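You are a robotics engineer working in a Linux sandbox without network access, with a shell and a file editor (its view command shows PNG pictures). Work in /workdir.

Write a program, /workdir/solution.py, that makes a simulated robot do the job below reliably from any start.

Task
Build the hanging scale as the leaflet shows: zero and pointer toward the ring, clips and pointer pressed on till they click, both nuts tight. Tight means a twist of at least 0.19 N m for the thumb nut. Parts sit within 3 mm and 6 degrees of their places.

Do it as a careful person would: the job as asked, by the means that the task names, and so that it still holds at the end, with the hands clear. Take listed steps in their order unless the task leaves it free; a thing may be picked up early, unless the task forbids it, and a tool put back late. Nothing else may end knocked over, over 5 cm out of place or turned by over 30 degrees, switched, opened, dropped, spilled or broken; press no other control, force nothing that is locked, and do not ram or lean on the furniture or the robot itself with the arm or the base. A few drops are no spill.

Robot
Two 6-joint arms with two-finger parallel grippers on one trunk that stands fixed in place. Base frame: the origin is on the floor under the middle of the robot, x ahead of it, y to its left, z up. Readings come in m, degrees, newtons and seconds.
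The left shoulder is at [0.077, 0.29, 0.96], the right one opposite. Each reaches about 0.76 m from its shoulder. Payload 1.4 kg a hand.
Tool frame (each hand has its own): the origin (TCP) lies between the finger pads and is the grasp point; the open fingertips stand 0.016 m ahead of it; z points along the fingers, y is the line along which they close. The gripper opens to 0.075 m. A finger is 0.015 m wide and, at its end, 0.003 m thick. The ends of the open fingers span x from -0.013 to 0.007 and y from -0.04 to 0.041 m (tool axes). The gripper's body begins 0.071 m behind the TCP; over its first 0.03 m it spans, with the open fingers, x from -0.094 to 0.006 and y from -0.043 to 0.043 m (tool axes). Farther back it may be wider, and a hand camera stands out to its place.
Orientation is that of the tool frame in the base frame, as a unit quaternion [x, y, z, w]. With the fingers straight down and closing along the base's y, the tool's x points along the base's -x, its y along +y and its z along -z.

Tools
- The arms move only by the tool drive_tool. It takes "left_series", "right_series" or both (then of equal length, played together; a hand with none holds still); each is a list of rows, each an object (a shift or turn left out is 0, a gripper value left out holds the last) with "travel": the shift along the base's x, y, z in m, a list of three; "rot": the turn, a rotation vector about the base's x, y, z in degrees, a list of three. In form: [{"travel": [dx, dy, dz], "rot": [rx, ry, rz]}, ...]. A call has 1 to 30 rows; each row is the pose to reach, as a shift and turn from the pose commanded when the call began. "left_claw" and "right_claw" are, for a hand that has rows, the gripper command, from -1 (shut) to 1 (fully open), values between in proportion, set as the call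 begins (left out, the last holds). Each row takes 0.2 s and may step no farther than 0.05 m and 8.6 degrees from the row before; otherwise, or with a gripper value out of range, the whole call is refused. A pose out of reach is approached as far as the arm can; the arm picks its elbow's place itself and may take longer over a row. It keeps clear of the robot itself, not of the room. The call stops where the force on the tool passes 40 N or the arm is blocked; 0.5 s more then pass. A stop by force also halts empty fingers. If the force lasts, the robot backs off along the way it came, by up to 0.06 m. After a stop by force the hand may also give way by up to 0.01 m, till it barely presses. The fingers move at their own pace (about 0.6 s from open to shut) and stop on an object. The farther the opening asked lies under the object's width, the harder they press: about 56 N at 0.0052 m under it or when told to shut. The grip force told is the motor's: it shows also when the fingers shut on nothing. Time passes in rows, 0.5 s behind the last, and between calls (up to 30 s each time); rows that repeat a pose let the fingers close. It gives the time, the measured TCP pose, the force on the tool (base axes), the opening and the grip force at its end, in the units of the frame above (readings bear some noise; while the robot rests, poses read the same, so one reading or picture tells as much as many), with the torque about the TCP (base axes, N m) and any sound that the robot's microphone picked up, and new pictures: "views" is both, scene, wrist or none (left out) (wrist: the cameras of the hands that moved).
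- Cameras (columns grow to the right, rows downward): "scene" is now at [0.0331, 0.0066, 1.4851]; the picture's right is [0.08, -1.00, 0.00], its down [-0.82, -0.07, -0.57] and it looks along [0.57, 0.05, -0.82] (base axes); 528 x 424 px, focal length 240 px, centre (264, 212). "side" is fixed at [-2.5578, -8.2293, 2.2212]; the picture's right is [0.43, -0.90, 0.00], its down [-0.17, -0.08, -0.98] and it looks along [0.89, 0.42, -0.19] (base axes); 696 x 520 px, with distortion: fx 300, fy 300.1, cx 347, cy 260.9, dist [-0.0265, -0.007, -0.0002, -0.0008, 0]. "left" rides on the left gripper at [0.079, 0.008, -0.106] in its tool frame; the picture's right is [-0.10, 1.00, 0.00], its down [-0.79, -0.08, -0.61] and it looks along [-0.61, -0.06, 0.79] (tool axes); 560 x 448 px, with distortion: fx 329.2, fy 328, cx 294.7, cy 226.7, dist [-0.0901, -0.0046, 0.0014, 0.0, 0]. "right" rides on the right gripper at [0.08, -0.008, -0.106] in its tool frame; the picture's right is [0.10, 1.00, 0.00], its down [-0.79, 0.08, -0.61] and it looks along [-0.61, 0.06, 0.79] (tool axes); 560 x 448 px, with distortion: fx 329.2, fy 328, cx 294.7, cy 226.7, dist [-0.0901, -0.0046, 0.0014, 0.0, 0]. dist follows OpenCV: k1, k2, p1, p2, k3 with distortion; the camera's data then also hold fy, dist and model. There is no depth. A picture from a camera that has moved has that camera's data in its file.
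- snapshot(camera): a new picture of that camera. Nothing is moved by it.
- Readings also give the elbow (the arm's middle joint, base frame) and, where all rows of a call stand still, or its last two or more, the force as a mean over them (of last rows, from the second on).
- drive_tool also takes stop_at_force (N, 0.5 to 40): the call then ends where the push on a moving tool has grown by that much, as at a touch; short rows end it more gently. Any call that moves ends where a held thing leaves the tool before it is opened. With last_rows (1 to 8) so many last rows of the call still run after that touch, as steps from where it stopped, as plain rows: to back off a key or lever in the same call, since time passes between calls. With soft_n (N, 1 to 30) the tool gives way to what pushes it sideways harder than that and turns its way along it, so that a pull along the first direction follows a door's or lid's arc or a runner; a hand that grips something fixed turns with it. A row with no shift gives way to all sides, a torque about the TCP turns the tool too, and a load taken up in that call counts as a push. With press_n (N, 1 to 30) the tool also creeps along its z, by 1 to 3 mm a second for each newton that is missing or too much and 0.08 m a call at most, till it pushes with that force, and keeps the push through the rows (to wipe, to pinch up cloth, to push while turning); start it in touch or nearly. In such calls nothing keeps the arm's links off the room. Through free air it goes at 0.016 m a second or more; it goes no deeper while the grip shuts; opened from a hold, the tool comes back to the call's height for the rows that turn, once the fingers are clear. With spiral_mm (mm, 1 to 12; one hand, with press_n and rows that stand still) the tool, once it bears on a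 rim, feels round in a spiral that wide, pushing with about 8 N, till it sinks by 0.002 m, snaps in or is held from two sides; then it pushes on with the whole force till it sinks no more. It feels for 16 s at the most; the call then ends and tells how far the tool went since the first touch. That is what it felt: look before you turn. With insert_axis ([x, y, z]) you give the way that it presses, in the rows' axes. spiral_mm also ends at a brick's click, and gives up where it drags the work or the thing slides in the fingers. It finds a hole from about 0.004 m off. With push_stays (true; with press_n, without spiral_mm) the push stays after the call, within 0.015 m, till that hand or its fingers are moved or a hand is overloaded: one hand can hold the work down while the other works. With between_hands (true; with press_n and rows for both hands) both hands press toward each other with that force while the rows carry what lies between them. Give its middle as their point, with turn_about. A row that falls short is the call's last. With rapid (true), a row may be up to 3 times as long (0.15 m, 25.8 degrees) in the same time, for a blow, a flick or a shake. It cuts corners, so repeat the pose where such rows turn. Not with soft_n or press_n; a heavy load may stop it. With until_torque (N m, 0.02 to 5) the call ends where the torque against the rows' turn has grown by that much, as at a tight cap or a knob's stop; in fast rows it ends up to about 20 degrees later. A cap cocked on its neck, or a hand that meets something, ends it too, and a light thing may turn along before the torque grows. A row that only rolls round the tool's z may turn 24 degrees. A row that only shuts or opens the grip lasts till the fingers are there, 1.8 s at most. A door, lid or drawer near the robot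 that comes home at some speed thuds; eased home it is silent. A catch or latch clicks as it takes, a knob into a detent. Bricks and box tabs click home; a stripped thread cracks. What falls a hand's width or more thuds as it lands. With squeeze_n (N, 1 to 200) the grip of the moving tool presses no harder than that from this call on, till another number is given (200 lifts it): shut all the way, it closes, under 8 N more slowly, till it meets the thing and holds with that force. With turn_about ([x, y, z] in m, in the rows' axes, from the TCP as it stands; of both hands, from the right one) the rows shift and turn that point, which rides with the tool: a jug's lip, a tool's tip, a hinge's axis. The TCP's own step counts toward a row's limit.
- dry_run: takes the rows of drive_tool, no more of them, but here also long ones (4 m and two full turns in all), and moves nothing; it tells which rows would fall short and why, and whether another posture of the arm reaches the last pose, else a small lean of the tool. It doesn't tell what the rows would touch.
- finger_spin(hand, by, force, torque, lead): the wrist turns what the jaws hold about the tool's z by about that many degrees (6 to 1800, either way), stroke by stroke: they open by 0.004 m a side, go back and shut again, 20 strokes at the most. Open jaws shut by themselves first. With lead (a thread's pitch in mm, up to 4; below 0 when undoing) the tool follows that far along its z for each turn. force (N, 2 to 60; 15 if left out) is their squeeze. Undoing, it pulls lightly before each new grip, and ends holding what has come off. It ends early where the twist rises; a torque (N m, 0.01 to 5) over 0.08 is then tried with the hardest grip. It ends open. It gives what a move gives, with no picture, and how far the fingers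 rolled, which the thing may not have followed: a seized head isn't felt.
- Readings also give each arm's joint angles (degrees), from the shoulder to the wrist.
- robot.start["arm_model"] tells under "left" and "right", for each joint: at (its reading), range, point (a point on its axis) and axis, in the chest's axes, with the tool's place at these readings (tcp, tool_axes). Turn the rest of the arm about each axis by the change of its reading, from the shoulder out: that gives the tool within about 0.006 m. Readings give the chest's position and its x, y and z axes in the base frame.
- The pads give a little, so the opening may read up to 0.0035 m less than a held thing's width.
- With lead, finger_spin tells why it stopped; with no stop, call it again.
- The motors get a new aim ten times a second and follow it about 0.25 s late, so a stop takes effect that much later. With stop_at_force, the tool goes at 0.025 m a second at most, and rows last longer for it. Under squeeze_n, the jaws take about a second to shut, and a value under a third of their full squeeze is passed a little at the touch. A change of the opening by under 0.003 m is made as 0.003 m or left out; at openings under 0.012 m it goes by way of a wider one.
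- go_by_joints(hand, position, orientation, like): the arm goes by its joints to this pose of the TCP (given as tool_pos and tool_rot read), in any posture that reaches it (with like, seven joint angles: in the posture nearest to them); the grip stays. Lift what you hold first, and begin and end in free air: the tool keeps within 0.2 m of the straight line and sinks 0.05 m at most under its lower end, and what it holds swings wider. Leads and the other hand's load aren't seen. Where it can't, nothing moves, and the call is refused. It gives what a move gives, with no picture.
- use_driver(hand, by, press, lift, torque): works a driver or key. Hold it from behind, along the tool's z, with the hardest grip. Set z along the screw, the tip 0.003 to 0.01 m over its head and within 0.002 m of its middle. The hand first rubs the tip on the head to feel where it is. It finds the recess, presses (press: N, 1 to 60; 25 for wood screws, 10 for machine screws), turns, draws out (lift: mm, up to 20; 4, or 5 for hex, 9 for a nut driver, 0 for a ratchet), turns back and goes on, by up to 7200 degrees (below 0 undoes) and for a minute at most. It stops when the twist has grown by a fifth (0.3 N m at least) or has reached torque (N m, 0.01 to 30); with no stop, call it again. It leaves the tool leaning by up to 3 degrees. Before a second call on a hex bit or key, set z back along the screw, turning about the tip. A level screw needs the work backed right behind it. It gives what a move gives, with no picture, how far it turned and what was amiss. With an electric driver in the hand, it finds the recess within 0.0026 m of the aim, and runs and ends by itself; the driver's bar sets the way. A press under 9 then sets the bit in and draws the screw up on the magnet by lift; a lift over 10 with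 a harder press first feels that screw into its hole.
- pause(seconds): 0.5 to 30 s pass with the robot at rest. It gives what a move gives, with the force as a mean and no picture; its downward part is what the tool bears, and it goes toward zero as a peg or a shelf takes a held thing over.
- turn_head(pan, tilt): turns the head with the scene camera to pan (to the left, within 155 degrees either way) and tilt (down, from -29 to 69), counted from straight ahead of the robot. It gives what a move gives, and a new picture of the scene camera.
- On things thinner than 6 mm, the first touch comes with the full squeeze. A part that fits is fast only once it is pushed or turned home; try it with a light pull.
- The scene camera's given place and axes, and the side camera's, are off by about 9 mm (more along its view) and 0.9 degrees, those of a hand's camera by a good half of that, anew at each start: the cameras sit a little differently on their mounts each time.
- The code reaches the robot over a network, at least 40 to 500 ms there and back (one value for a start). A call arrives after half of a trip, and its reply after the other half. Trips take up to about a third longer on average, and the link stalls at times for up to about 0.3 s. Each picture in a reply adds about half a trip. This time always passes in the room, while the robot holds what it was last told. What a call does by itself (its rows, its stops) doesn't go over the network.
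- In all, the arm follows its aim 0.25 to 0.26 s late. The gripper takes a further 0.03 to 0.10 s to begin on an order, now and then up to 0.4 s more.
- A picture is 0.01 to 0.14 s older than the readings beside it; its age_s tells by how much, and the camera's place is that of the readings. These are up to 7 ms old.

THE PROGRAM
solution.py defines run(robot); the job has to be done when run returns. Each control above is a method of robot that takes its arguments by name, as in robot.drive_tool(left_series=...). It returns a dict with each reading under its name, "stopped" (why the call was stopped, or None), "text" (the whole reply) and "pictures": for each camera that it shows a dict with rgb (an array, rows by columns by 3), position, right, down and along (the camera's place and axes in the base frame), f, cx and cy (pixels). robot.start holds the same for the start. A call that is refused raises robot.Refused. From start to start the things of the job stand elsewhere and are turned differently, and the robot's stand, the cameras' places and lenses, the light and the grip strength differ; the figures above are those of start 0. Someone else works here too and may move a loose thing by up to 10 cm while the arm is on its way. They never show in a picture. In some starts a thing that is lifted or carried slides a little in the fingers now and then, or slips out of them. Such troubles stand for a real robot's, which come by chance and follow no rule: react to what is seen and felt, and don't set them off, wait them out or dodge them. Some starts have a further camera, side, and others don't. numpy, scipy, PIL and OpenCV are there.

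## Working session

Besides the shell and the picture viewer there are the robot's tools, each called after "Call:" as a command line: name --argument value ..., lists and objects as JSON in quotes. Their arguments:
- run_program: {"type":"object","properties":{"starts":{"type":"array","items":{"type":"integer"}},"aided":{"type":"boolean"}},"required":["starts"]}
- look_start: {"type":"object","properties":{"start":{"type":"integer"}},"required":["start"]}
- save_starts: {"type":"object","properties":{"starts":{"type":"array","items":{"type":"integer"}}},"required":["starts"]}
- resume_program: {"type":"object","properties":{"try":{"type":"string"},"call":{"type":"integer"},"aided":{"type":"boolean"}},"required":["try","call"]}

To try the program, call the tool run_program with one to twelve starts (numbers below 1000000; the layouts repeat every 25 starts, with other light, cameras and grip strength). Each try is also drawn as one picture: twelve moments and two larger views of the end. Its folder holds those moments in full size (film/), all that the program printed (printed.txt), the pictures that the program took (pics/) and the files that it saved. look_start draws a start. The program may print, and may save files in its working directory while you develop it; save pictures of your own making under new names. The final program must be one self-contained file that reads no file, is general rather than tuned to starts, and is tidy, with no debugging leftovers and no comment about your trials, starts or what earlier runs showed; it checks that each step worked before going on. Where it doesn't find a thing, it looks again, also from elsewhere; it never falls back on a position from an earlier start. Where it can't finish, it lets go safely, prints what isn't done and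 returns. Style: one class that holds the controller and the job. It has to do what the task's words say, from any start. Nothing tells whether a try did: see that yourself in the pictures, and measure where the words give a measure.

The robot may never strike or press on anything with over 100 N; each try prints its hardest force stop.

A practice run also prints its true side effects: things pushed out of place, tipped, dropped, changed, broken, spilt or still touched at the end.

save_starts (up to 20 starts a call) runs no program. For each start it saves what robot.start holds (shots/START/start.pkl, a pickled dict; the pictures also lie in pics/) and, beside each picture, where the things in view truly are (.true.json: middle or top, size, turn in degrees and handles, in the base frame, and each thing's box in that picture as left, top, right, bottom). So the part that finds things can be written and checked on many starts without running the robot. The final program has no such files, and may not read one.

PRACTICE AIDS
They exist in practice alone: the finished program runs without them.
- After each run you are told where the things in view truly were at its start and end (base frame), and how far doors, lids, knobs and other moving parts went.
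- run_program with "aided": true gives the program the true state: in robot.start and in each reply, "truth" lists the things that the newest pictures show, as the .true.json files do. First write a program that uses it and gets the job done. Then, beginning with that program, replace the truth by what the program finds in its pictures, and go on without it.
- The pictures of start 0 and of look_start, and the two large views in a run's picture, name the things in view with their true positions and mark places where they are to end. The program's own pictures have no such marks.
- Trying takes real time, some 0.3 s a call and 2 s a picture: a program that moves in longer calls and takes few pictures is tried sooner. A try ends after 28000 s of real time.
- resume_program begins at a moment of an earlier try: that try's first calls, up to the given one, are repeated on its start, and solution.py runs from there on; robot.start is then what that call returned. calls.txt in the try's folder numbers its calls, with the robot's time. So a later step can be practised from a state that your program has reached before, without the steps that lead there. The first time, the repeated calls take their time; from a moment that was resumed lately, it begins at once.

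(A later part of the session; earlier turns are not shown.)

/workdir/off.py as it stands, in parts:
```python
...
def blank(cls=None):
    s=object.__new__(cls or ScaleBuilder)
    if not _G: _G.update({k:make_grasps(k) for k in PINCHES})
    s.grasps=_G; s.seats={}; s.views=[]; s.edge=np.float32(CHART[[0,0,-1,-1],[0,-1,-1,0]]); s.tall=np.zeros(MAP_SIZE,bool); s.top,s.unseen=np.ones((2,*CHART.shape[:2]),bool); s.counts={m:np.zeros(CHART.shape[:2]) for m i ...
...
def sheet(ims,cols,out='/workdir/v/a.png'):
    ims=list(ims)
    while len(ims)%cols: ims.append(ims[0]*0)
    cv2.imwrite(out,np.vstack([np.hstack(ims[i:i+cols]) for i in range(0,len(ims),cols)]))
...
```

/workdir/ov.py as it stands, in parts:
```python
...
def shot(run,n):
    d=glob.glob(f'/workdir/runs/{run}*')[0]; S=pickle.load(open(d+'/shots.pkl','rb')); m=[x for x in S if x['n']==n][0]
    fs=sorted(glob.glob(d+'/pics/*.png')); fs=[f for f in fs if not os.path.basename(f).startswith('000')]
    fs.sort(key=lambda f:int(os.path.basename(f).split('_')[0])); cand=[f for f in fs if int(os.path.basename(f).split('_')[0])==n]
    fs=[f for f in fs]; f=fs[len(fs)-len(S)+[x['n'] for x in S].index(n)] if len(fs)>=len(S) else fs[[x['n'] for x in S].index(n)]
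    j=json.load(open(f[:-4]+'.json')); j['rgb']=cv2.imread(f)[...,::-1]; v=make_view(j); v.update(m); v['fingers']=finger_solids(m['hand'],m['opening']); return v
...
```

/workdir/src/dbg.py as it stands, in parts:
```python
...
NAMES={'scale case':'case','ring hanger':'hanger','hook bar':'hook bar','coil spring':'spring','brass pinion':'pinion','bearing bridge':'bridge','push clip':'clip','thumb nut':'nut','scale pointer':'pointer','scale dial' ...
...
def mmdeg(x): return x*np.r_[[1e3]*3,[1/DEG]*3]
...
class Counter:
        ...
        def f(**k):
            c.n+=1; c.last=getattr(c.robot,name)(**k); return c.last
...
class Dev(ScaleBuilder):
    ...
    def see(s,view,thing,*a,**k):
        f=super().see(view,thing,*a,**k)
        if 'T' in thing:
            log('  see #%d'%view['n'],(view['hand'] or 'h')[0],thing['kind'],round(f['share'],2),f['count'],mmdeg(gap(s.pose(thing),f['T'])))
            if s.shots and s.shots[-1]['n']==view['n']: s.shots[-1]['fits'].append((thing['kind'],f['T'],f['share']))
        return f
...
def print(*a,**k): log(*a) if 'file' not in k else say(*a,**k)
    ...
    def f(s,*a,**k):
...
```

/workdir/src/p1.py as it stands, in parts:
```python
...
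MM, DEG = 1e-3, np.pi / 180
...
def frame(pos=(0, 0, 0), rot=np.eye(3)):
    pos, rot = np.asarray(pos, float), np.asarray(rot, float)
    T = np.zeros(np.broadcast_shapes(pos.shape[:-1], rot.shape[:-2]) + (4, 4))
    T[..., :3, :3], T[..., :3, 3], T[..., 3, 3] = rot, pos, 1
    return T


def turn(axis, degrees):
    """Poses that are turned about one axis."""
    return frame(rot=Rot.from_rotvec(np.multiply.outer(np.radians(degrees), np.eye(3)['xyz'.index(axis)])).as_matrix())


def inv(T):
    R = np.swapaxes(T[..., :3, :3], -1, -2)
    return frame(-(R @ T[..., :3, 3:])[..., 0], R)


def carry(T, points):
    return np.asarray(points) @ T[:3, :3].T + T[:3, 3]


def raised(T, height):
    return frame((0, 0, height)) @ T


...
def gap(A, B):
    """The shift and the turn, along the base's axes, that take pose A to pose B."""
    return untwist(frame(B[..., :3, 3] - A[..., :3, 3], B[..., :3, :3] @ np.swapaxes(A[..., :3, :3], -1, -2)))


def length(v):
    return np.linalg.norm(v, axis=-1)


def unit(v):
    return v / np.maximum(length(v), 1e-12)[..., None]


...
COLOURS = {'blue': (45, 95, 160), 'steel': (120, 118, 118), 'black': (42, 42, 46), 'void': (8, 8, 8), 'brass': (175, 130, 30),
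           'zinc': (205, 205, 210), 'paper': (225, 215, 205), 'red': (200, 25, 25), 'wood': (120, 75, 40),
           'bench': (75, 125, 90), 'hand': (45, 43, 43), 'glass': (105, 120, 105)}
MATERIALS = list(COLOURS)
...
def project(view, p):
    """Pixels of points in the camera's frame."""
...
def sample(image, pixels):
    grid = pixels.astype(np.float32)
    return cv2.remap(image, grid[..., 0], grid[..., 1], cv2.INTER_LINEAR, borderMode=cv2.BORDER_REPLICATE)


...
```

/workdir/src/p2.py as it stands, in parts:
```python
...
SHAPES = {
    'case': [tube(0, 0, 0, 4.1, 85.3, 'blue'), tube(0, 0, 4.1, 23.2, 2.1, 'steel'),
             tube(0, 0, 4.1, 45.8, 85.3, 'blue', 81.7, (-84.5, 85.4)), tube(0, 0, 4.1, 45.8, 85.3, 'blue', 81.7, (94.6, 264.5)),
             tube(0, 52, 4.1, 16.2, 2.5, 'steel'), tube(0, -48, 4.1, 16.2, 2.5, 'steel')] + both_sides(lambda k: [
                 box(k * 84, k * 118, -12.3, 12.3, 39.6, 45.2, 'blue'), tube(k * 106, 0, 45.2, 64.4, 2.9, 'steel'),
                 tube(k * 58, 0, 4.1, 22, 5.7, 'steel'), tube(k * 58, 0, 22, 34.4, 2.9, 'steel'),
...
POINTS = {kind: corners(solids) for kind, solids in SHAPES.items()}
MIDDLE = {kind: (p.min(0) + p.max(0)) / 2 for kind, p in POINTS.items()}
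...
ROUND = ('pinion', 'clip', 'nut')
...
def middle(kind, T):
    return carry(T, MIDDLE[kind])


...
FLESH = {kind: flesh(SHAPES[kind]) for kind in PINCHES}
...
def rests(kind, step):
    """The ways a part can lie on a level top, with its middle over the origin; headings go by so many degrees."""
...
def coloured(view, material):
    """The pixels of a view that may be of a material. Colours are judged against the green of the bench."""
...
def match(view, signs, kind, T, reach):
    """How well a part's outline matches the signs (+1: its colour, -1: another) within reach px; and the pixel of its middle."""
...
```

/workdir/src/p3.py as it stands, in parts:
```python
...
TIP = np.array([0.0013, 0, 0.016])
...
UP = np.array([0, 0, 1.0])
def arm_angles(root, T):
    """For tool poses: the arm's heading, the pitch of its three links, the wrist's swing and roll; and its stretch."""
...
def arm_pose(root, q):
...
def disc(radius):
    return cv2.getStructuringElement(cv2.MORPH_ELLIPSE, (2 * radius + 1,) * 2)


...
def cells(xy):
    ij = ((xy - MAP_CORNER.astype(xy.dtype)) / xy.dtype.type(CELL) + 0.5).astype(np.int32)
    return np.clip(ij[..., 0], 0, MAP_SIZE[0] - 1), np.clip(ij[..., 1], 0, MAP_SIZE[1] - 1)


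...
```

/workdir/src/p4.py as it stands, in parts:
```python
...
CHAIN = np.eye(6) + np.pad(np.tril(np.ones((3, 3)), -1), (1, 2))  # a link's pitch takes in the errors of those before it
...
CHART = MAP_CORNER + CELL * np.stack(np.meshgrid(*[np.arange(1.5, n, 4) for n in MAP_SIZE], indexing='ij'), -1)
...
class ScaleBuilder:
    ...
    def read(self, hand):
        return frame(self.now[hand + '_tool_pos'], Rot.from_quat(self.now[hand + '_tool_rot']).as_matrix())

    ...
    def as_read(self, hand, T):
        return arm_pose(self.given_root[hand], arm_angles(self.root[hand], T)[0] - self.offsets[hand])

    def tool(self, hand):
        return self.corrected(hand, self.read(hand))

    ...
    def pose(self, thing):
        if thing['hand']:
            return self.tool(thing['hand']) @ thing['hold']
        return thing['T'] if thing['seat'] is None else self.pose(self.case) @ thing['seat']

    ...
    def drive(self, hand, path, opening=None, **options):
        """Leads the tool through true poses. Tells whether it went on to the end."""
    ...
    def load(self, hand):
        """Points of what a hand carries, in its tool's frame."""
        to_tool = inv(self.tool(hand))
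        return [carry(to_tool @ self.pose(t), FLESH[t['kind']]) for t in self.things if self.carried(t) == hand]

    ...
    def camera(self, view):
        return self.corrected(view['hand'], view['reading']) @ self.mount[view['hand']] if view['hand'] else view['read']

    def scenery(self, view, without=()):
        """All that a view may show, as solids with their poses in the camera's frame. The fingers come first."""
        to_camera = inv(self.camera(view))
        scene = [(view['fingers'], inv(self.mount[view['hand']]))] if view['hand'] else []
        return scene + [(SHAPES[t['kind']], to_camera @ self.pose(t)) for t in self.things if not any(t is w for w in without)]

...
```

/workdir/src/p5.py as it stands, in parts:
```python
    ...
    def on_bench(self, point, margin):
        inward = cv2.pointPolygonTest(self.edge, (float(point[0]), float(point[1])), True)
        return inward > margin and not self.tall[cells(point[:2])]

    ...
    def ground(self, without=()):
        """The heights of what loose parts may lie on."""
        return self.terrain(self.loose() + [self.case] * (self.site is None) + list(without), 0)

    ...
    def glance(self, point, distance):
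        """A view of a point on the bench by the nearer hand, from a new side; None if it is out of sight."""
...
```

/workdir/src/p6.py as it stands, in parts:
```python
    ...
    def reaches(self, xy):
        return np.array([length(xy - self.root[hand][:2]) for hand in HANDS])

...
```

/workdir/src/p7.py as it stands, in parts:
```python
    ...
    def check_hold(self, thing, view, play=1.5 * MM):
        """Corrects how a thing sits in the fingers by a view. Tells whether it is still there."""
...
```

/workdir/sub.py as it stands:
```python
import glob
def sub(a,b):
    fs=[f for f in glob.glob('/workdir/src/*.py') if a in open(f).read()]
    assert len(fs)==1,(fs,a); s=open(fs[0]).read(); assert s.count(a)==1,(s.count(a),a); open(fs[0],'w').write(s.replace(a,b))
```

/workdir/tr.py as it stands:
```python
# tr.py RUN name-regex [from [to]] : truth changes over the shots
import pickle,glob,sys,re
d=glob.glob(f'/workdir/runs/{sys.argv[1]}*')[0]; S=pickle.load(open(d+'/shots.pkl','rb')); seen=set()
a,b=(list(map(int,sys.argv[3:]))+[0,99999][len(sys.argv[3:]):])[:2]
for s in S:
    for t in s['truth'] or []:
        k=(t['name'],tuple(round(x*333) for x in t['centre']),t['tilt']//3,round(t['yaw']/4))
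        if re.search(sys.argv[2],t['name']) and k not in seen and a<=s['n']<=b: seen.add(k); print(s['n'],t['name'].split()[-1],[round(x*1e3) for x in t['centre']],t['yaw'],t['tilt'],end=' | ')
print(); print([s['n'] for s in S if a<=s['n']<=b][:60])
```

View /workdir/v/a.png

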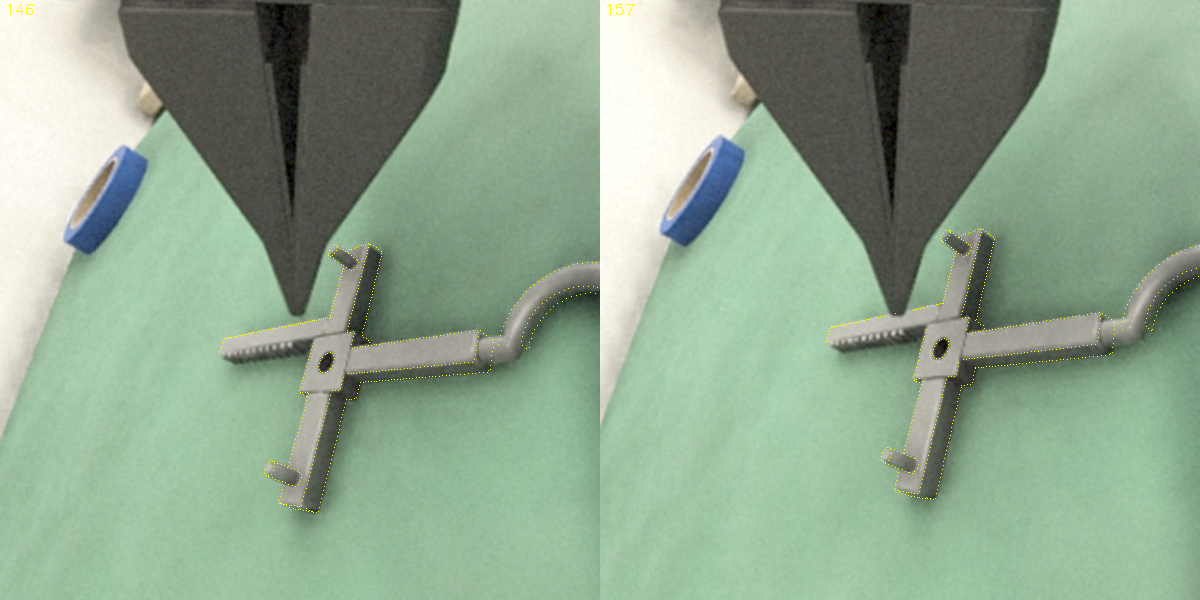

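```bash
cd /workdir && python tr.py 037_start106 'nut' 0 1460 | head -1; python tr.py 037_start106 'hanger' 0 270 | head -1; python lg.py 037_start106 'CHECKPOINT survey' 'fit_part hanger' | cut -c1-260; python tr.py 037_start106 'case' 69 270 | head -1
```

```text
2 nut [460, 217, 754] -86.0 94 | 2 nut [480, 12, 753] -172.0 90 | 121 nut [481, 11, 784] -86.0 90 | 123 nut [423, -229, 773] 10.0 91 | 130 nut [435, -228, 753] 1.0 90 | 136 nut [460, 119, 753] 32.0 90 | 145 nut [459, 119, 751] 18.0 73 | 174 nut [459, 117, 752] 25.0 78 | 178 nut [524, 168, 753] 39.0 90 | 
2 hanger [559, -208, 748] 122.0 0 | 222 hanger [500, -248, 748] 121.0 0 | 
== 037_start106

CHECKPOINT survey 69 t=153
> move_case [call 69]
> work_spot [call 69]
<spot [450.2 84.3 739.2] h-150.0 t0.0
<route 7.7 left 29 tilt 8 from [461.6 90.4 739.5] h84.3 t0.3 to [474.2 540.3 739.3] h90.0 t0.0 cpu 0.2
> take spring [call 69]; lower left -1.6 Fz 4.0; grip w 11.9;< take True
> put spring [call 81]; lower left -0.6 Fz 7.0; grip w 29.6
<route 10.4 left 37 tilt 23 from [460.6 -55.7 740.3] h127.6 t0.8 to [618.2 372.2 739.3] h30.0 t0.0 cpu 0.2
> take spring [call 90]; lower left -0.6 Fz 4.0; grip w 11.9;< take True
> put spring [call 101]; lower left 0.4 Fz 4.4; grip w 29.9
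<route 11.5 right 39 tilt 23 from [466.4 10.2 751.9] h99.2 t90.0 to [426.2 -244.2 751.9] h180.0 t90.0 cpu 0.4
> take nut [call 110]; lower left -2.3 Fz 0.0; grip w 24.8;< take True
> put nut [call 121]; lower left -2.1 Fz 6.9; grip w 42.8
> seek nut [call 130]
add nut [434 -225.9 752.1] h-178.9 t88.9 #133
<route 4.9 left 22 tilt 15 from [439.1 155.1 739.3] h0.0 t0.0 to [594.2 324.3 739.3] h-150.0 t0.0 cpu 0.9
> take clip [call 133]; lower left 0.4 Fz 2.3; grip w 15.0;< take True
> put clip [call 145]; lower left 0.0 Fz 8.3; grip w 32.6
<route 0.7 left 150 tilt 30 from [629.2 50.5 757.2] h-90.0 t0.0 to None cpu 0.0
> take case [call 154]; lower left 0.6 Fz 0.9; grip w 3.7;< take True
> put case [call 163]; lower left 13.2 Fz 29.6; grip w 21.8
> seek case [call 174]
> seek_case [call 174]; STOP 175 stopped in row 8 (left hand): the held thing left the tool; the commanded pose is now the measured one; note 175 stopped in row 8 (left hand): the held thing left the tool; the commanded pose is now the measured one
Trying again: the arm met something on its way, or lost its load.
> empty_hands [call 176]
> seek_case [call 176]
> move_case [call 178]
> work_spot [call 178]
<spot [450.2 84.3 739.2] h-150.0 t0.0
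<route 0.0 left 11 tilt 7 from [402.7 108.4 740 ] h179.1 t0.5 to None cpu 0.0
> take case [call 178]; lower left -1.2 Fz 2.0; grip w 3.4;< take True
> put case [call 190]; lower left -1.3 Fz -2.8; grip w 21.4
CHECKPOINT put 213 t=380
> fit_part hook bar 0 [call 213]
<route inf left 0 tilt 15 from [739.7 -167.3 739.4] h43.3 t0.3 to None cpu 0.0
> draw_near hook bar [call 213]; call 217 {5} r [748.8 -187.6 755.5] F [-7.3 -0.9 5.2] w 0.0 44.6 ; call 218 {5} r [642.1 -261 754 ] F [4.6 2.2 9.8] w 0.0 45.0 
> seek hook bar [call 220]
add hook bar [657.3 -240.3 747.5] h43.5 t0.7 #222
<route 10.4 right 91 tilt 14 from [649.6 -232.1 739.8] h43.5 t0.7 to None cpu 0.3
> take hook bar [call 222]; lower left -2.5 Fz 5.2; grip w 6.1;< take True
> insert hook bar [call 232]; offset #257 [-2.8 -0.3 21.8 -0.2 0.4 -0.3] true [-2.8 -1.3 21.5 0 0 ]; call 261 {4} r [446.9 67.4 765 ] F [-7.1 -3.9 6.5] w 6.1 58.1 ; offset #262 [-0.1 -0.2 6.3 -0.4 0.5 -0.4] true [0.8 -1 5.5 0 1 ];< insert None; grip w 24.1
RELEASE hook bar #265 est [-0.5 -0.3 -0.1] true [-0.5 -1.4 -0.5 0 0 ]
CHECKPOINT insert ('hook bar', 0) 265 t=447
> fit_part hanger 0 [call 265]
69 case [625, 50, 791] -90.0 0 | 163 case [612, 56, 812] -90.0 3 | 165 case [453, 88, 815] -148.0 1 | 174 case [424, 89, 788] -143.0 20 | 178 case [402, 106, 773] 179.0 0 | 190 case [398, 103, 799] 178.0 2 | 192 case [454, 77, 811] -152.0 1 | 199 case [450, 84, 773] -150.0 0 | 
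```

```bash
cd /workdir && cat > ed6.py <<'E'
from sub import sub
# drive: continuity, bear
sub("""        goals = self.as_read(hand, np.array(path))
        if opening""","""        goals = np.array([self.read(hand), *self.as_read(hand, np.array(path))])
        if opening""")
sub("""        for i in range(0, len(goals), 30):
            steps = gap(self.read(hand), goals[i:i + 30])
""","""        for i in range(1, len(goals), 30):
            steps = gap(goals[i - 1], goals[i:i + 30])
""")
sub("""    def straight(self, start, goal, step=0.025):""",'''    def bear(self, hand, path, point, force):
        """Leads the tool along a path while a point of it pushes with a force. The soft joints get the lead that this takes."""
        q = arm_angles(self.root[hand], np.array([path[0]] * 6 + list(path) + [path[-1]] * 4))[0]
        places = (arm_pose(self.root[hand], q[:, None] + 1e-4 * np.c_[np.zeros(6), CHAIN].T) @ np.r_[point, 1])[..., :3]
        lead = (places[:, 1:] - places[:, :1]) / 1e-4 @ force / STIFFNESS @ CHAIN.T
        share = np.r_[np.arange(1, 7) / 6, np.ones(len(path)), np.arange(3, -1, -1) / 4]
        self.drive(hand, arm_pose(self.root[hand], q + share[:, None] * lead))

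    def straight(self, start, goal, step=0.025):''')
sub("""JOINT_DOUBT = ""","""STIFFNESS = np.array([255, 255, 255, 14, 14, 10])  # of the joints, in N m a radian
JOINT_DOUBT = """)
# clip mouth
sub("""HEADINGS = {'dial': find_zero, 'cover': find_ears}""",'''def find_mouth(view, T):
    """A clip's pose, turned over if the end that shows has a hole and should not, or the other way round."""
    facing, a = T[:3, 2] @ unit(T[:3, 3]), np.radians(np.arange(0, 360, 20))
    rings = np.stack([np.c_[r * np.cos(a), r * np.sin(a), 0 * a + 11.8 * (facing < 0)] for r in (1.2, 5.2)]) * MM
    inner, outer = np.median(sample(view['rgb'], project(view, carry(T, rings))).mean(2), 1) + 3
    agrees = inner < 0.8 * outer if facing > 0 else inner > 0.65 * outer
    return T if agrees or abs(facing) < 0.4 else T @ frame(2 * MIDDLE['clip']) @ turn('x', 180)


HEADINGS = {'dial': find_zero, 'cover': find_ears, 'clip': find_mouth}''')
sub("""    poses = np.array([np.eye(4), turn('x', 180), *turns @ turn('x', 90)]) if kind in ROUND else turns
""","""    poses = np.array([*turn('x', [0] if kind == 'pinion' else [0, 180]), *turns @ turn('x', 90)]) if kind in ROUND else turns
""")
sub("""    return T @ turn('z', np.degrees(np.arctan2(-T[2, 0], T[2, 1])) + np.array([0, 180]))



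""","""    return T @ turn('z', np.degrees(np.arctan2(-T[2, 0], T[2, 1])) + np.array([0, 180]))


""")
sub("""    'pinion': [(0, 0, 42, 0, 11.4, 9, 0)],""","""    'pinion': [(0, 0, 42, 0, 11.4, 9, 0), (0, 0, 40, 0, 11.4, 4, 1)],""")
sub("""    tumbles = kind in ('clip', 'nut')
    pitches = np.arange(-180, 180, 7.5) if tumbles else""","""    pitches = np.arange(-180, 180, 7.5) if kind in ROUND else""")
sub("if not tumbles:","if kind not in ROUND:")
sub("rests(kind, 30)[:1 if kind == 'pinion' else None]","rests(kind, 30)")
sub("return raised(T, sunk) if sunk > -7 * MM else thing['T']","return raised(T, sunk) if -7 * MM < sunk < 12 * MM else thing['T']")
# survey
sub("""            near = kind not in ROUND or length(place - self.camera(view)[:3, 3]) < 0.27
""","""            near = length(place - self.camera(view)[:3, 3]) < close_range(kind) + (0.06 if kind in ROUND else 0.1)
""")
sub("views.append(self.glance(hint, 0.2 + 0.5 * np.ptp(POINTS[kind], axis=0).max()))","views.append(self.glance(hint, close_range(kind)))")
sub("self.glance(middle(kind, thing['T']), 0.19 + 0.4 * np.ptp(POINTS[kind], axis=0).max())\n        self.find","self.unseen |= length(CHART - middle(kind, thing['T'])[:2]) < 0.13\n        self.glance(middle(kind, thing['T']), close_range(kind))\n        self.find")
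sub("self.glance(middle(kind, thing['T']), 0.2 + 0.4 * np.ptp(POINTS[kind], axis=0).max()) if again","self.glance(middle(kind, thing['T']), close_range(kind)) if again")
sub('''def flesh(solids):''','''def close_range(kind):
    """The distance from which a part shows well."""
    return 0.19 + 0.45 * np.ptp(POINTS[kind], axis=0).max()


def flesh(solids):''')
sub("""            if view['hand'] and length(place - C[:3, 3]) > 0.6 or not self.on_bench(place, -0.012):""","""            if view['hand'] and length(place - C[:3, 3]) > 0.6 or not self.on_bench(place, -0.012) or self.reaches(place[:2]).min() > 0.88:""")
sub("""                floor = np.percentile(ground[cells(carry(laid(i, pixel, floor), (POINTS[kind] + MIDDLE[kind]) / 2)[:, :2])], 70)
""","""                floor = np.percentile(ground[cells(carry(laid(i, pixel, floor), feet)[:, :2])], 95 if kind == 'bridge' else 70)
""")
sub("""        to_camera = inv(C)

        def laid""","""        to_camera, feet = inv(C), FLESH[kind] if kind == 'bridge' else (POINTS[kind] + MIDDLE[kind]) / 2

        def laid""")
E
python ed6.py; sed -n '/^def doubt/,/^def /p;/^def carry/,/^def /p;/^def gap/,/^def /p' src/p1.py
cat > hold.py <<'E'
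# hold.py kind.. : check_hold on stored shots with made-up slides
import sys
exec(open('/workdir/ov.py').read().split("if __name__")[0])
RUNS=os.environ.get('RUNS','025_start0 028_start0 030_start0 035_start0 037_start102 037_start104 037_start106').split()
SL=[(0,0,0),(3,0,0),(-3,0,0),(0,4,0),(0,0,8),(0,0,-8),(2,4,14)]
for kind in sys.argv[1:]:
    res=[]
    for run in RUNS:
        S=pickle.load(open(glob.glob(f'/workdir/runs/{run}*')[0]+'/shots.pkl','rb')); held=[m for m in S if any(k==kind and h==m['hand'] for k,T,h,se in m['poses'] if h)]
        first=[i for i,m in enumerate(held) if m['tag']=='take' and i+1<len(held) and held[i+1]['tag']!='take']
        for i in first[:2]:
            v=shot(run,held[i+1]['n']); s=blank(); h=v['hand']; tool=v['camera']@inv(v['mount']); s.mount={h:v['mount']}; s.tool=lambda h:tool; s.camera=lambda v:v['camera']; s.opening=lambda h:v['opening']; s.bench=.74
            s.things=[dict(kind=k,T=P,hand=hh,seat=None,hold=inv(tool)@P) for k,P,hh,se in v['poses']]; t=[t for t in s.things if t['hand']][0]; H0=t['hold']; sh=max(.6,max(f[2] for f in held[i]['fits'] if f[0]==kind)); row=[]
            for x,z,a in SL:
                piv=frame(TIP-4*MM*UP); t['hold']=inv(frame((x*MM,0,z*MM))@piv@turn('y',a)@inv(piv))@H0; t['share']=sh
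                ok=s.check_hold(t,v); e=mmdeg(gap(tool@H0,tool@t['hold'])); 
                if kind in ROUND: e[3:]=np.degrees(np.cross((tool@H0)[:3,2],(tool@t['hold'])[:3,2]))
                row.append((length(e[:2]),abs(e[2]),length(e[3:])) if ok else (-1,-1,-1))
            print(kind,run[:3]+run[-1],v['n'],'%.2f'%sh,' | '.join('%.0f %.0f %.0f'%r for r in row),flush=True)
E
time python hold.py pinion nut clip pointer 'hook bar' spring bridge
```

```text
def carry(T, points):
    return np.asarray(points) @ T[:3, :3].T + T[:3, 3]


def raised(T, height):
def gap(A, B):
    """The shift and the turn, along the base's axes, that take pose A to pose B."""
    return untwist(frame(B[..., :3, 3] - A[..., :3, 3], B[..., :3, :3] @ np.swapaxes(A[..., :3, :3], -1, -2)))


def length(v):
def doubt(T, shift, rise, lean, spin):
    """The covariance, in a body's own axes, of errors (mm and degrees) sideways, upward, in tilt and in heading."""
    R = np.kron(np.eye(2), T[:3, :3])
    return R.T @ np.diag(np.square([shift * MM, shift * MM, rise * MM, lean * DEG, lean * DEG, spin * DEG])) @ R


# ---------------------------------------------------------------- solids

COLOURS = {'blue': (45, 95, 160), 'steel': (120, 118, 118), 'black': (42, 42, 46), 'void': (8, 8, 8), 'brass': (175, 130, 30),
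           'zinc': (205, 205, 210), 'paper': (225, 215, 205), 'red': (200, 25, 25), 'wood': (120, 75, 40),
           'bench': (75, 125, 90), 'hand': (45, 43, 43), 'glass': (105, 120, 105)}
MATERIALS = list(COLOURS)
ALBEDO = np.array(list(COLOURS.values()), float)


def hull(corners, material, drawn=True):
pinion 0250 371 0.64 0 0 0 | 3 0 0 | 2 0 0 | 3 3 0 | 1 1 5 | 2 0 2 | 1 0 4
pinion 0372 295 0.61 1 0 0 | 2 2 5 | 2 0 13 | 2 4 6 | 1 0 8 | 2 2 7 | 9 6 14
pinion 0374 249 0.70 11 2 16 | 1 2 0 | 3 1 0 | 2 3 0 | 1 1 5 | 1 2 0 | 10 6 14
pinion 0376 471 0.69 0 0 0 | 0 1 0 | 1 0 0 | 1 4 5 | 5 0 8 | 1 1 5 | 10 5 14
nut 0350 795 0.79 1 0 0 | 1 1 0 | 1 1 0 | 2 2 0 | 4 0 8 | 4 2 8 | 2 2 1
nut 0350 826 0.66 0 0 0 | 0 1 0 | 1 0 0 | 2 2 0 | 3 0 8 | 4 0 8 | 2 0 3
nut 0372 95 0.70 2 0 0 | 1 3 0 | 1 2 0 | 3 4 1 | 0 3 8 | 1 2 8 | 1 4 3
nut 0376 123 0.63 1 0 0 | 2 1 0 | 2 1 0 | 2 2 0 | 5 3 2 | 5 3 2 | 4 3 2
nut 0376 1473 0.97 1 0 0 | 2 2 0 | 3 1 0 | 1 3 4 | 3 5 7 | 4 5 8 | 2 0 2
clip 0250 451 0.75 0 0 0 | 1 1 0 | 1 1 0 | 2 2 0 | 1 0 8 | 1 0 8 | 1 3 14
clip 0280 450 0.94 1 0 0 | 1 1 0 | 1 0 0 | 2 2 0 | 1 0 8 | 1 0 8 | 1 3 14
clip 0280 482 0.94 2 0 0 | 2 0 0 | -1 -1 -1 | 2 4 0 | 2 0 8 | 1 0 8 | 0 4 14
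clip 0376 148 0.76 2 0 0 | 2 1 0 | 2 1 0 | 1 4 0 | 2 1 8 | 2 0 8 | 1 5 14
clip 0376 534 0.85 1 1 0 | 1 2 0 | 2 1 0 | 3 3 0 | 1 0 8 | 2 0 8 | -1 -1 -1
pointer 0280 570 0.90 1 0 0 | 1 2 0 | 1 0 0 | 1 4 13 | 1 0 1 | 1 2 1 | 1 1 6
pointer 0376 1218 0.95 0 0 0 | 0 1 0 | 0 0 0 | 0 4 0 | 0 0 2 | 0 1 4 | 0 3 6
pointer 0376 1264 0.89 1 0 0 | 2 1 0 | 1 1 0 | 2 2 0 | 1 0 8 | 1 0 8 | 2 3 14
hook bar 0250 183 0.78 1 0 0 | 2 1 0 | 2 1 0 | 2 1 2 | 3 1 2 | 2 1 1 | 1 0 2
hook bar 0250 205 0.67 1 0 0 | 2 2 0 | 1 0 0 | 2 1 0 | 1 1 8 | 1 0 5 | 1 0 5
hook bar 0372 160 0.78 1 0 0 | 1 1 0 | 1 0 0 | 1 0 0 | 2 2 0 | 1 0 0 | 1 0 0
hook bar 0374 141 0.73 0 0 0 | 0 0 1 | 0 1 0 | 0 4 0 | 1 7 2 | 1 7 2 | 0 1 3
hook bar 0376 235 0.82 1 0 0 | 1 0 0 | 1 0 0 | 0 4 0 | 1 0 3 | 0 8 4 | 1 1 2
spring 0250 275 0.84 1 0 0 | 1 0 0 | 0 1 0 | 0 1 1 | 1 0 1 | 0 0 1 | 0 1 1
spring 0250 323 0.92 3 0 0 | 1 1 0 | 2 0 1 | 4 0 0 | 3 4 7 | 1 3 6 | 1 1 3
spring 0372 75 0.91 1 0 0 | 1 0 0 | 1 0 0 | 1 0 0 | 1 0 1 | 1 0 1 | 1 1 2
spring 0372 238 0.89 4 0 0 | 3 1 1 | 4 0 0 | 4 0 0 | 3 1 1 | 3 1 1 | 3 1 0
spring 0374 194 0.91 0 0 0 | 0 0 0 | 0 0 0 | 0 0 0 | 0 0 0 | 0 0 0 | 1 1 1
spring 0374 215 0.91 1 0 0 | 1 0 0 | 1 0 0 | 1 0 0 | 1 0 1 | 1 0 1 | 1 1 1
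spring 0376 84 0.90 1 0 0 | 1 1 0 | 1 1 0 | 1 1 0 | 1 0 1 | 1 0 1 | 2 1 1
spring 0376 104 0.86 1 0 0 | 1 0 0 | 1 0 0 | 1 4 0 | 1 0 3 | 1 0 3 | 1 0 3
bridge 0250 406 0.80 1 0 0 | 1 0 0 | 1 0 0 | 0 1 0 | 1 0 1 | 1 0 1 | 3 2 1
bridge 0376 500 0.92 1 0 0 | 1 1 0 | 1 1 0 | 1 4 0 | 1 0 0 | 1 0 1 | 1 0 1
real	0m30.736s
user	0m30.665s
sys	0m0.135s
```

```bash
cd /workdir && cat > ed7.py <<'E'
from sub import sub
sub("""            turns = np.vstack([turn('y', [0, 6, -6, 15, -15]), turn('z', [5, -5])])
            tries = [self.see(view, thing, (3, 3, 5, 4), 16, guess) for guess in pivot @ turns @ inv(pivot) @ T]
            found = max([found] + tries, key=lambda f: f['share'] + 0.1 * (f is found))
""","""            turns = np.vstack([turn('y', [0, 6, -6, 15, -15]), turn('z', [5, -5])])[:5 if kind in ROUND else 7]
            tries = [self.see(view, thing, (3, 3, 5, 4), 16, guess) for guess in pivot @ turns @ inv(pivot) @ T]
            signs = self.signs(view, MATERIALS[SHAPES[kind][0]['material']], [thing])
            found = max([found] + tries, key=lambda f: f['share'] + 2 * match(view, signs, kind, f['seen'], 0)[0] + 0.15 * (f is found))
""")
sub("""        hand, T = thing['hand'], self.pose(thing)
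        lean = 1 if thing['kind'] in ('dial', 'cover') else 0.05""","""        hand, kind, T = thing['hand'], thing['kind'], self.pose(thing)
        lean = 1 if kind in ('dial', 'cover') else 0.05""")
sub("{'clip': 0, 'nut': 0.5}.get(thing['kind'], 0.8","{'clip': 0, 'nut': 0.5}.get(kind, 0.8")
sub("< play and thing['kind'] != 'cover':","< play and kind != 'cover':")
E
python ed7.py; sed -i 's/s.tool=lambda h:tool;/s.tool=lambda h:tool; s.root={h:np.zeros(3) for h in HANDS};/' hold.py; python hold.py pinion nut pointer
```

```text
pinion 0250 371 0.64 0 0 0 | 1 2 2 | 2 0 0 | 3 3 0 | 1 0 1 | 2 0 2 | 3 1 1
pinion 0372 295 0.61 1 0 6 | 2 2 5 | 0 1 6 | 1 4 7 | 1 0 8 | 2 2 7 | 9 6 14
pinion 0374 249 0.70 1 0 0 | 1 2 0 | 3 1 0 | 2 3 0 | 1 2 1 | 1 0 4 | 1 3 5
pinion 0376 471 0.69 0 0 0 | 0 1 0 | 1 0 0 | 1 4 5 | 5 0 8 | 1 1 5 | 1 1 5
nut 0350 795 0.79 1 0 0 | 1 1 0 | 1 1 0 | 2 2 0 | 4 0 8 | 4 2 8 | 1 2 1
nut 0350 826 0.66 0 0 0 | 0 1 0 | 1 0 0 | 2 2 0 | 3 0 8 | 4 0 8 | 2 0 3
nut 0372 95 0.70 2 0 0 | 1 3 0 | 1 2 0 | 3 4 1 | 0 3 8 | 1 2 8 | 1 5 5
nut 0376 123 0.63 1 0 0 | 2 1 0 | 2 1 0 | 2 2 0 | 5 3 2 | 5 3 2 | 4 3 2
nut 0376 1473 0.97 1 0 0 | 2 2 0 | 3 1 0 | 1 3 0 | 3 5 7 | 3 0 8 | 2 0 2
pointer 0280 570 0.90 1 0 0 | 1 2 0 | 1 0 0 | 0 4 2 | 1 0 1 | 1 2 1 | 1 1 6
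pointer 0376 1218 0.95 0 0 0 | 0 1 0 | 0 0 0 | 0 4 0 | 0 0 2 | 1 0 8 | 0 1 2
pointer 0376 1264 0.89 1 0 0 | 2 1 0 | 1 1 0 | 2 2 0 | 1 0 8 | 1 0 8 | 2 3 14
```

```bash
cd /workdir && python - <<'E'
exec(open('/workdir/ov.py').read().split("if __name__")[0])
ims=[]
for run,n in (('037_start102',295),('037_start104',249),('037_start106',471),('025_start0',371)):
    v=shot(run,n); c=project(v,carry(inv(v['mount']),TIP)); coloured(v,'brass')
    col=np.uint8([(0,150,0),(255,0,0),(128,128,128),(30,60,120),(0,220,255),(0,0,255)])[v['hue']]
    ims.append(np.vstack([cv2.resize(cv2.getRectSubPix(im,(130,130),(c[0],c[1]+15)),(300,300),interpolation=cv2.INTER_NEAREST)[::-1,::-1] for im in (v['rgb'][...,::-1].copy(),col)]))
sheet(ims,4)
E
```

```text
(no output)
```

View /workdir/v/a.png

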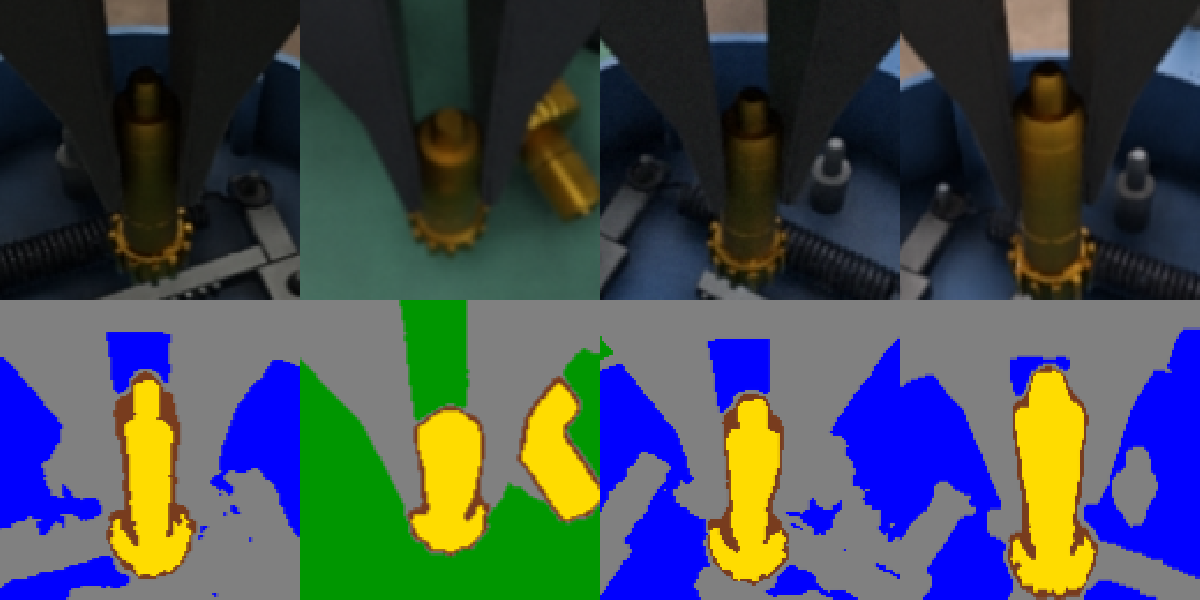

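```bash
cd /workdir && cat > ed8.py <<'E'
from sub import sub
sub("""def stencil(view, kind, T):""",'''def painted(view):
    """A view in which brass, which mirrors dark things, is all of its own colour."""
    if 'painted' not in view:
        brass = coloured(view, 'brass')
        brass |= coloured(view, 'wood') & (view['light'] < -15) & (cv2.dilate(np.uint8(brass), disc(4)) > 0)
        view['painted'] = np.where(brass[..., None], view['rgb'] // 2 + np.uint8(COLOURS['brass']) // 3, view['rgb'])
    return dict(view, rgb=view['painted'])


def stencil(view, kind, T):''')
sub("""        others = self.scenery(view, [thing] + seated)
""","""        others, view = self.scenery(view, [thing] + seated), painted(view) if thing['kind'] in os.environ['P'].split() else view
""")
E
python ed8.py; P='pinion nut' python hold.py pinion nut
```

```text
pinion 0250 371 0.64 0 0 0 | 2 0 1 | 2 0 0 | 3 2 0 | 1 1 8 | 1 0 6 | 3 2 0
pinion 0372 295 0.61 1 0 0 | 1 2 0 | 1 0 7 | 1 4 6 | 1 0 8 | 1 1 7 | 0 2 8
pinion 0374 249 0.70 2 0 0 | 1 1 0 | 3 1 0 | 2 3 0 | 1 1 2 | 2 0 1 | 1 1 2
pinion 0376 471 0.69 1 0 5 | 1 1 2 | 1 1 5 | 1 4 3 | 2 1 8 | 0 0 2 | 1 2 2
nut 0350 795 0.79 1 0 0 | 1 1 0 | 1 1 0 | 2 2 0 | 2 0 1 | 1 1 1 | 2 2 2
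nut 0350 826 0.66 0 0 0 | 2 1 4 | 1 1 0 | 2 3 0 | 3 0 8 | 2 0 4 | 2 0 4
nut 0372 95 0.70 1 0 3 | 2 1 0 | 2 0 3 | 3 3 1 | 0 3 3 | 1 1 8 | 0 2 3
nut 0376 123 0.63 1 0 2 | 2 1 2 | 1 0 2 | 3 4 2 | 2 1 2 | 2 0 2 | 2 1 2
nut 0376 1473 0.97 1 0 3 | 3 2 0 | 1 1 4 | 1 3 0 | 3 4 8 | 1 4 4 | 2 1 1
```

```bash
cd /workdir && cat > pin.py <<'E'
exec(open('/workdir/ov.py').read().split("if __name__")[0])
kind=sys.argv[1]; ims=[]
for run,ns in (('037_start102',(293,295,299,305,322)),('037_start104',(247,249)),('037_start106',(469,471,475)),('025_start0',(369,371,375))):
  S=pickle.load(open(glob.glob(f'/workdir/runs/{run}*')[0]+'/shots.pkl','rb')); held=[m['n'] for m in S if any(k==kind and h for k,T,h,se in m['poses'])]
  for n in held[:3]+held[4:9:3]:
    v=shot(run,n); s=blank(); h=v['hand']; tool=v['camera']@inv(v['mount']); s.mount={h:v['mount']}; s.tool=lambda h:tool; s.camera=lambda v:v['camera']
    s.things=[dict(kind=k,T=P,hand=hh,seat=None,hold=inv(tool)@P) for k,P,hh,se in v['poses']]; t=[t for t in s.things if t['hand']][0]; T=s.pose(t)
    piv=tool@frame(TIP-4*MM*UP); fs=[s.see(v,t,(3,3,6,.1),10,g) for g in piv@turn('y',[0,7,-7,14,-14])@inv(piv)@T]
    tr=[x['tilt'] for x in v['truth'] if NAMES.get(x['name'])==kind]
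    print(run[-3:],n,tr,' | '.join('%.2f %.1f %.1f'%(f['share'],*np.degrees(f['T'][:3,2]@np.c_[unit(tool[:3,0]*(1,1,0)),tool[:3,1]])) for f in fs))
E
P='pinion' python pin.py pinion
```

```text
102 293 [0] 0.61 1.8 0.0 | 0.52 -5.0 -0.9 | 0.46 8.3 1.0 | 0.35 -13.7 1.0 | 0.48 10.2 -0.3
102 295 [1] 0.53 0.8 0.3 | 0.34 -6.6 0.5 | 0.59 6.9 1.3 | 0.32 -14.9 -0.4 | 0.37 11.6 1.0
102 299 [13] 0.35 1.8 -1.8 | 0.47 -5.5 -0.5 | 0.52 8.4 -0.4 | 0.43 -11.9 -0.6 | 0.29 13.2 -1.1
102 305 [8] 0.48 1.2 -1.3 | 0.42 -6.1 -2.1 | 0.45 6.4 -2.0 | 0.38 -11.6 -3.1 | 0.38 13.9 -2.6
102 317 [8] 0.47 3.0 -2.5 | 0.41 -6.0 -2.1 | 0.47 5.1 -2.3 | 0.40 -11.6 -2.6 | 0.33 14.2 -2.2
104 247 [1] 0.51 -0.4 0.9 | 0.32 -5.5 -0.6 | 0.42 5.6 -0.8 | 0.22 -13.5 -0.3 | 0.28 11.8 -0.3
104 249 [0] 0.58 1.2 0.3 | 0.49 -3.5 -0.3 | 0.49 5.3 2.0 | 0.40 -16.1 -1.5 | 0.55 11.5 1.2
106 469 [0] 0.60 1.7 -0.0 | 0.39 -7.9 -1.3 | 0.52 6.4 0.6 | 0.41 -13.4 0.8 | 0.54 10.7 0.6
106 471 [2] 0.53 1.7 0.5 | 0.31 -7.0 1.4 | 0.46 5.7 1.3 | 0.22 -14.3 2.1 | 0.36 11.0 2.1
106 475 [2] 0.58 1.6 0.3 | 0.31 -4.9 1.4 | 0.54 6.1 1.1 | 0.32 -13.4 2.6 | 0.37 11.9 2.2
106 480 [2] 0.48 1.2 1.0 | 0.28 -6.0 1.5 | 0.50 6.3 1.2 | 0.32 -15.1 2.0 | 0.41 12.8 3.0
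rt0 369 [0] 0.59 -0.5 -0.1 | 0.51 -3.6 -0.3 | 0.41 9.1 0.7 | 0.41 -13.0 0.4 | 0.25 14.6 -0.3
rt0 371 [1] 0.53 0.2 -0.0 | 0.41 -6.2 0.2 | 0.55 7.0 0.4 | 0.29 -15.4 0.1 | 0.21 13.4 0.2
rt0 373 [1] 0.53 -0.1 -0.0 | 0.43 -6.4 0.2 | 0.55 7.0 0.4 | 0.33 -15.1 -0.1 | 0.23 13.6 0.9
rt0 379 [1] 0.49 -0.4 0.2 | 0.41 -5.3 0.1 | 0.52 6.3 0.6 | 0.30 -13.9 -0.1 | 0.43 14.2 2.0
rt0 388 [1] 0.57 2.6 -0.2 | 0.56 -2.4 -0.6 | 0.52 5.7 1.0 | 0.29 -13.5 -0.2 | 0.48 12.7 1.5
```

```bash
cd /workdir && python - <<'E'
from sub import sub
sub('''def painted(view):
    """A view in which brass, which mirrors dark things, is all of its own colour."""
    if 'painted' not in view:
        brass = coloured(view, 'brass')
        brass |= coloured(view, 'wood') & (view['light'] < -15) & (cv2.dilate(np.uint8(brass), disc(4)) > 0)
        view['painted'] = np.where(brass[..., None], view['rgb'] // 2 + np.uint8(COLOURS['brass']) // 3, view['rgb'])
    return dict(view, rgb=view['painted'])


''','')
sub("others, view = self.scenery(view, [thing] + seated), painted(view) if thing['kind'] in os.environ['P'].split() else view","others = self.scenery(view, [thing] + seated)")
s=open('pin.py').read()
s=s[:s.index("    piv=tool")]+'''    piv=tool@frame(TIP-4*MM*UP); A=np.arange(-21,22,1.5); G=piv@turn('y',A)@inv(piv)@T; Ci=inv(v['camera'])
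    b=coloured(v,'brass'); sg=np.where(b,1,np.where(coloured(v,'wood')&(v['light']<-15),0,-1)).astype(np.float32)
    sc=np.array([match(v,sg,kind,Ci@g,14)[0] for g in G]); g=G[sc.argmax()]
    tr=[x['tilt'] for x in v['truth'] if NAMES.get(x['name'])==kind]
    print(run[-3:],n,tr,'%.1f'%np.degrees(g[:3,2]@unit(tool[:3,0]*(1,1,0))),A[sc.argmax()],(sc[::2]*100).round().astype(int))
'''
open('pin.py','w').write(s)
E
python pin.py pinion
```

```text
102 293 [0] 1.5 -1.5 [63 65 64 65 66 70 78 77 74 71 68 65 64 60 56]
102 295 [1] 4.8 -4.5 [60 59 63 66 67 74 75 71 68 65 62 60 58 55 52]
102 299 [13] -11.9 12.0 [39 39 41 51 55 57 58 61 63 64 67 70 68 65 61]
102 305 [8] -5.9 6.0 [41 45 51 54 55 58 61 62 66 66 64 62 60 58 54]
102 317 [8] -5.8 6.0 [41 46 50 53 55 59 60 63 66 67 65 62 60 57 54]
104 247 [1] 1.4 -1.5 [64 66 67 66 62 63 77 77 71 66 61 56 53 50 48]
104 249 [0] 2.8 -3.0 [69 69 72 70 67 79 88 82 75 69 64 60 56 53 51]
106 469 [0] 3.0 -3.0 [53 56 61 63 67 71 74 73 72 70 68 67 66 64 61]
106 471 [2] 4.7 -4.5 [66 64 62 65 67 74 77 73 69 65 62 58 56 53 51]
106 475 [2] 4.7 -4.5 [63 63 64 66 70 76 79 74 70 66 63 59 57 55 52]
106 480 [2] 4.6 -4.5 [63 63 63 66 68 75 76 71 66 62 59 56 53 51 49]
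rt0 369 [0] 0.4 1.5 [70 74 75 73 73 73 78 86 86 82 78 75 73 71 68]
rt0 371 [1] 2.2 -1.5 [73 74 74 70 69 77 86 85 82 78 75 72 69 67 65]
rt0 373 [1] 2.2 -1.5 [71 74 74 71 68 77 86 86 81 78 74 72 70 67 65]
rt0 379 [1] 2.2 -1.5 [71 73 72 70 66 74 83 82 79 75 72 69 67 65 62]
rt0 388 [1] 4.9 -4.5 [70 71 70 66 71 79 80 76 73 70 66 64 62 60 58]
```

```bash
cd /workdir && sed -i "s/&(v\['light'\]<-15),0,-1)/\&(v['light']<-15),1,-1)/" pin.py && python pin.py pinion | cut -c1-90; sed -i "s/for run,ns in (.*/for run in ('037_start106','035_start0','037_start102'):/; s/held\[:3\]+held\[4:9:3\]/held[:2]+held[2:40:4]/" pin.py; python pin.py nut
```

```text
102 293 [0] 1.5 -1.5 [71 73 74 73 71 70 77 78 75 72 69 66 64 60 56]
102 295 [1] 3.3 -3.0 [71 69 66 67 71 81 85 81 77 74 71 69 66 63 60]
102 299 [13] -11.9 12.0 [39 41 43 57 61 63 64 66 70 70 75 80 79 75 71]
102 305 [8] -5.9 6.0 [46 48 53 63 64 66 69 71 76 78 76 74 71 69 65]
102 317 [8] -5.8 6.0 [46 49 56 62 64 65 68 71 76 79 77 74 71 67 64]
104 247 [1] 1.4 -1.5 [67 70 68 69 66 65 71 73 69 65 60 57 54 51 48]
104 249 [0] 2.8 -3.0 [71 72 74 73 72 79 94 89 82 75 69 64 60 57 54]
106 469 [0] 1.5 -1.5 [54 58 60 59 60 65 71 71 69 67 65 63 62 60 56]
106 471 [2] 3.2 -3.0 [73 70 66 67 68 78 86 82 77 72 68 65 62 59 56]
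106 475 [2] 3.2 -3.0 [69 70 69 70 72 81 88 83 79 75 71 67 64 61 58]
106 480 [2] 3.1 -3.0 [69 68 69 71 73 82 86 81 76 71 67 64 61 58 55]
rt0 369 [0] 0.4 1.5 [69 74 75 73 74 74 75 81 82 78 75 72 69 67 64]
rt0 371 [1] 2.2 -1.5 [73 75 75 74 73 75 88 90 87 83 79 76 73 71 68]
rt0 373 [1] 2.2 -1.5 [72 75 75 74 74 76 89 91 87 83 79 77 74 71 69]
rt0 379 [1] 2.2 -1.5 [71 75 75 73 73 76 88 90 87 83 79 77 74 71 68]
rt0 388 [1] 3.4 -3.0 [73 75 74 72 75 86 89 85 82 78 74 71 69 67 65]
106 121 [94, 90] -57.1 4.5 [84 85 86 87 87 87 88 90 91 91 85 77 78 79 80]
106 123 [94, 91] -57.3 1.5 [86 87 87 87 86 86 87 88 89 86 79 77 77 77 78]
106 1470 [90, 90] 57.3 0.0 [86 87 88 89 91 91 92 93 92 92 92 92 91 90 89]
106 1483 [90, 11] 2.3 -1.5 [78 79 80 81 81 81 81 82 80 79 79 78 78 77 76]
106 1493 [90, 11] 19.4 -19.5 [68 67 66 66 65 65 64 65 66 66 66 67 67 67 67]
106 1505 [90, 10] -15.3 15.0 [66 65 64 63 62 61 62 62 63 64 65 66 67 66 66]
106 1520 [90, 11] 20.6 -21.0 [66 66 66 66 64 64 64 64 65 66 65 66 66 65 65]
106 1535 [90, 9] -20.6 21.0 [75 75 74 73 72 72 72 72 73 74 75 76 76 76 77]
106 1549 [90, 7] -21.3 19.5 [69 68 68 67 66 65 65 66 67 69 69 70 70 71 71]
106 1565 [90, 8] -16.3 15.0 [72 72 72 71 70 71 71 71 71 73 73 74 74 73 74]
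106 1581 [90, 8] -19.6 18.0 [72 72 71 70 68 69 69 69 70 72 72 73 74 74 73]
106 1591 [90, 7] -17.5 15.0 [71 70 70 69 67 66 67 67 68 70 72 72 73 73 73]
rt0 793 [90, 0] -7.7 7.5 [71 75 79 82 83 85 87 88 88 89 88 85 81 77 75]
rt0 795 [90, 0] -19.0 19.5 [57 57 57 58 59 61 62 62 63 64 65 66 67 68 69]
rt0 811 [90, 2] -1.3 1.5 [85 85 86 86 86 89 92 96 96 95 94 93 91 89 86]
rt0 822 [90, 2] -2.3 1.5 [70 71 71 71 70 75 77 78 78 77 76 77 76 76 74]
rt0 832 [90, 0] -1.3 0.0 [64 64 64 64 68 71 72 73 72 72 71 71 71 71 70]
102 93 [90, 90] -56.8 -7.5 [83 87 90 93 95 95 94 94 93 93 92 91 87 81 76]
102 95 [90, 89] -56.7 -7.5 [85 89 92 94 95 95 95 94 94 94 93 91 86 80 80]
```

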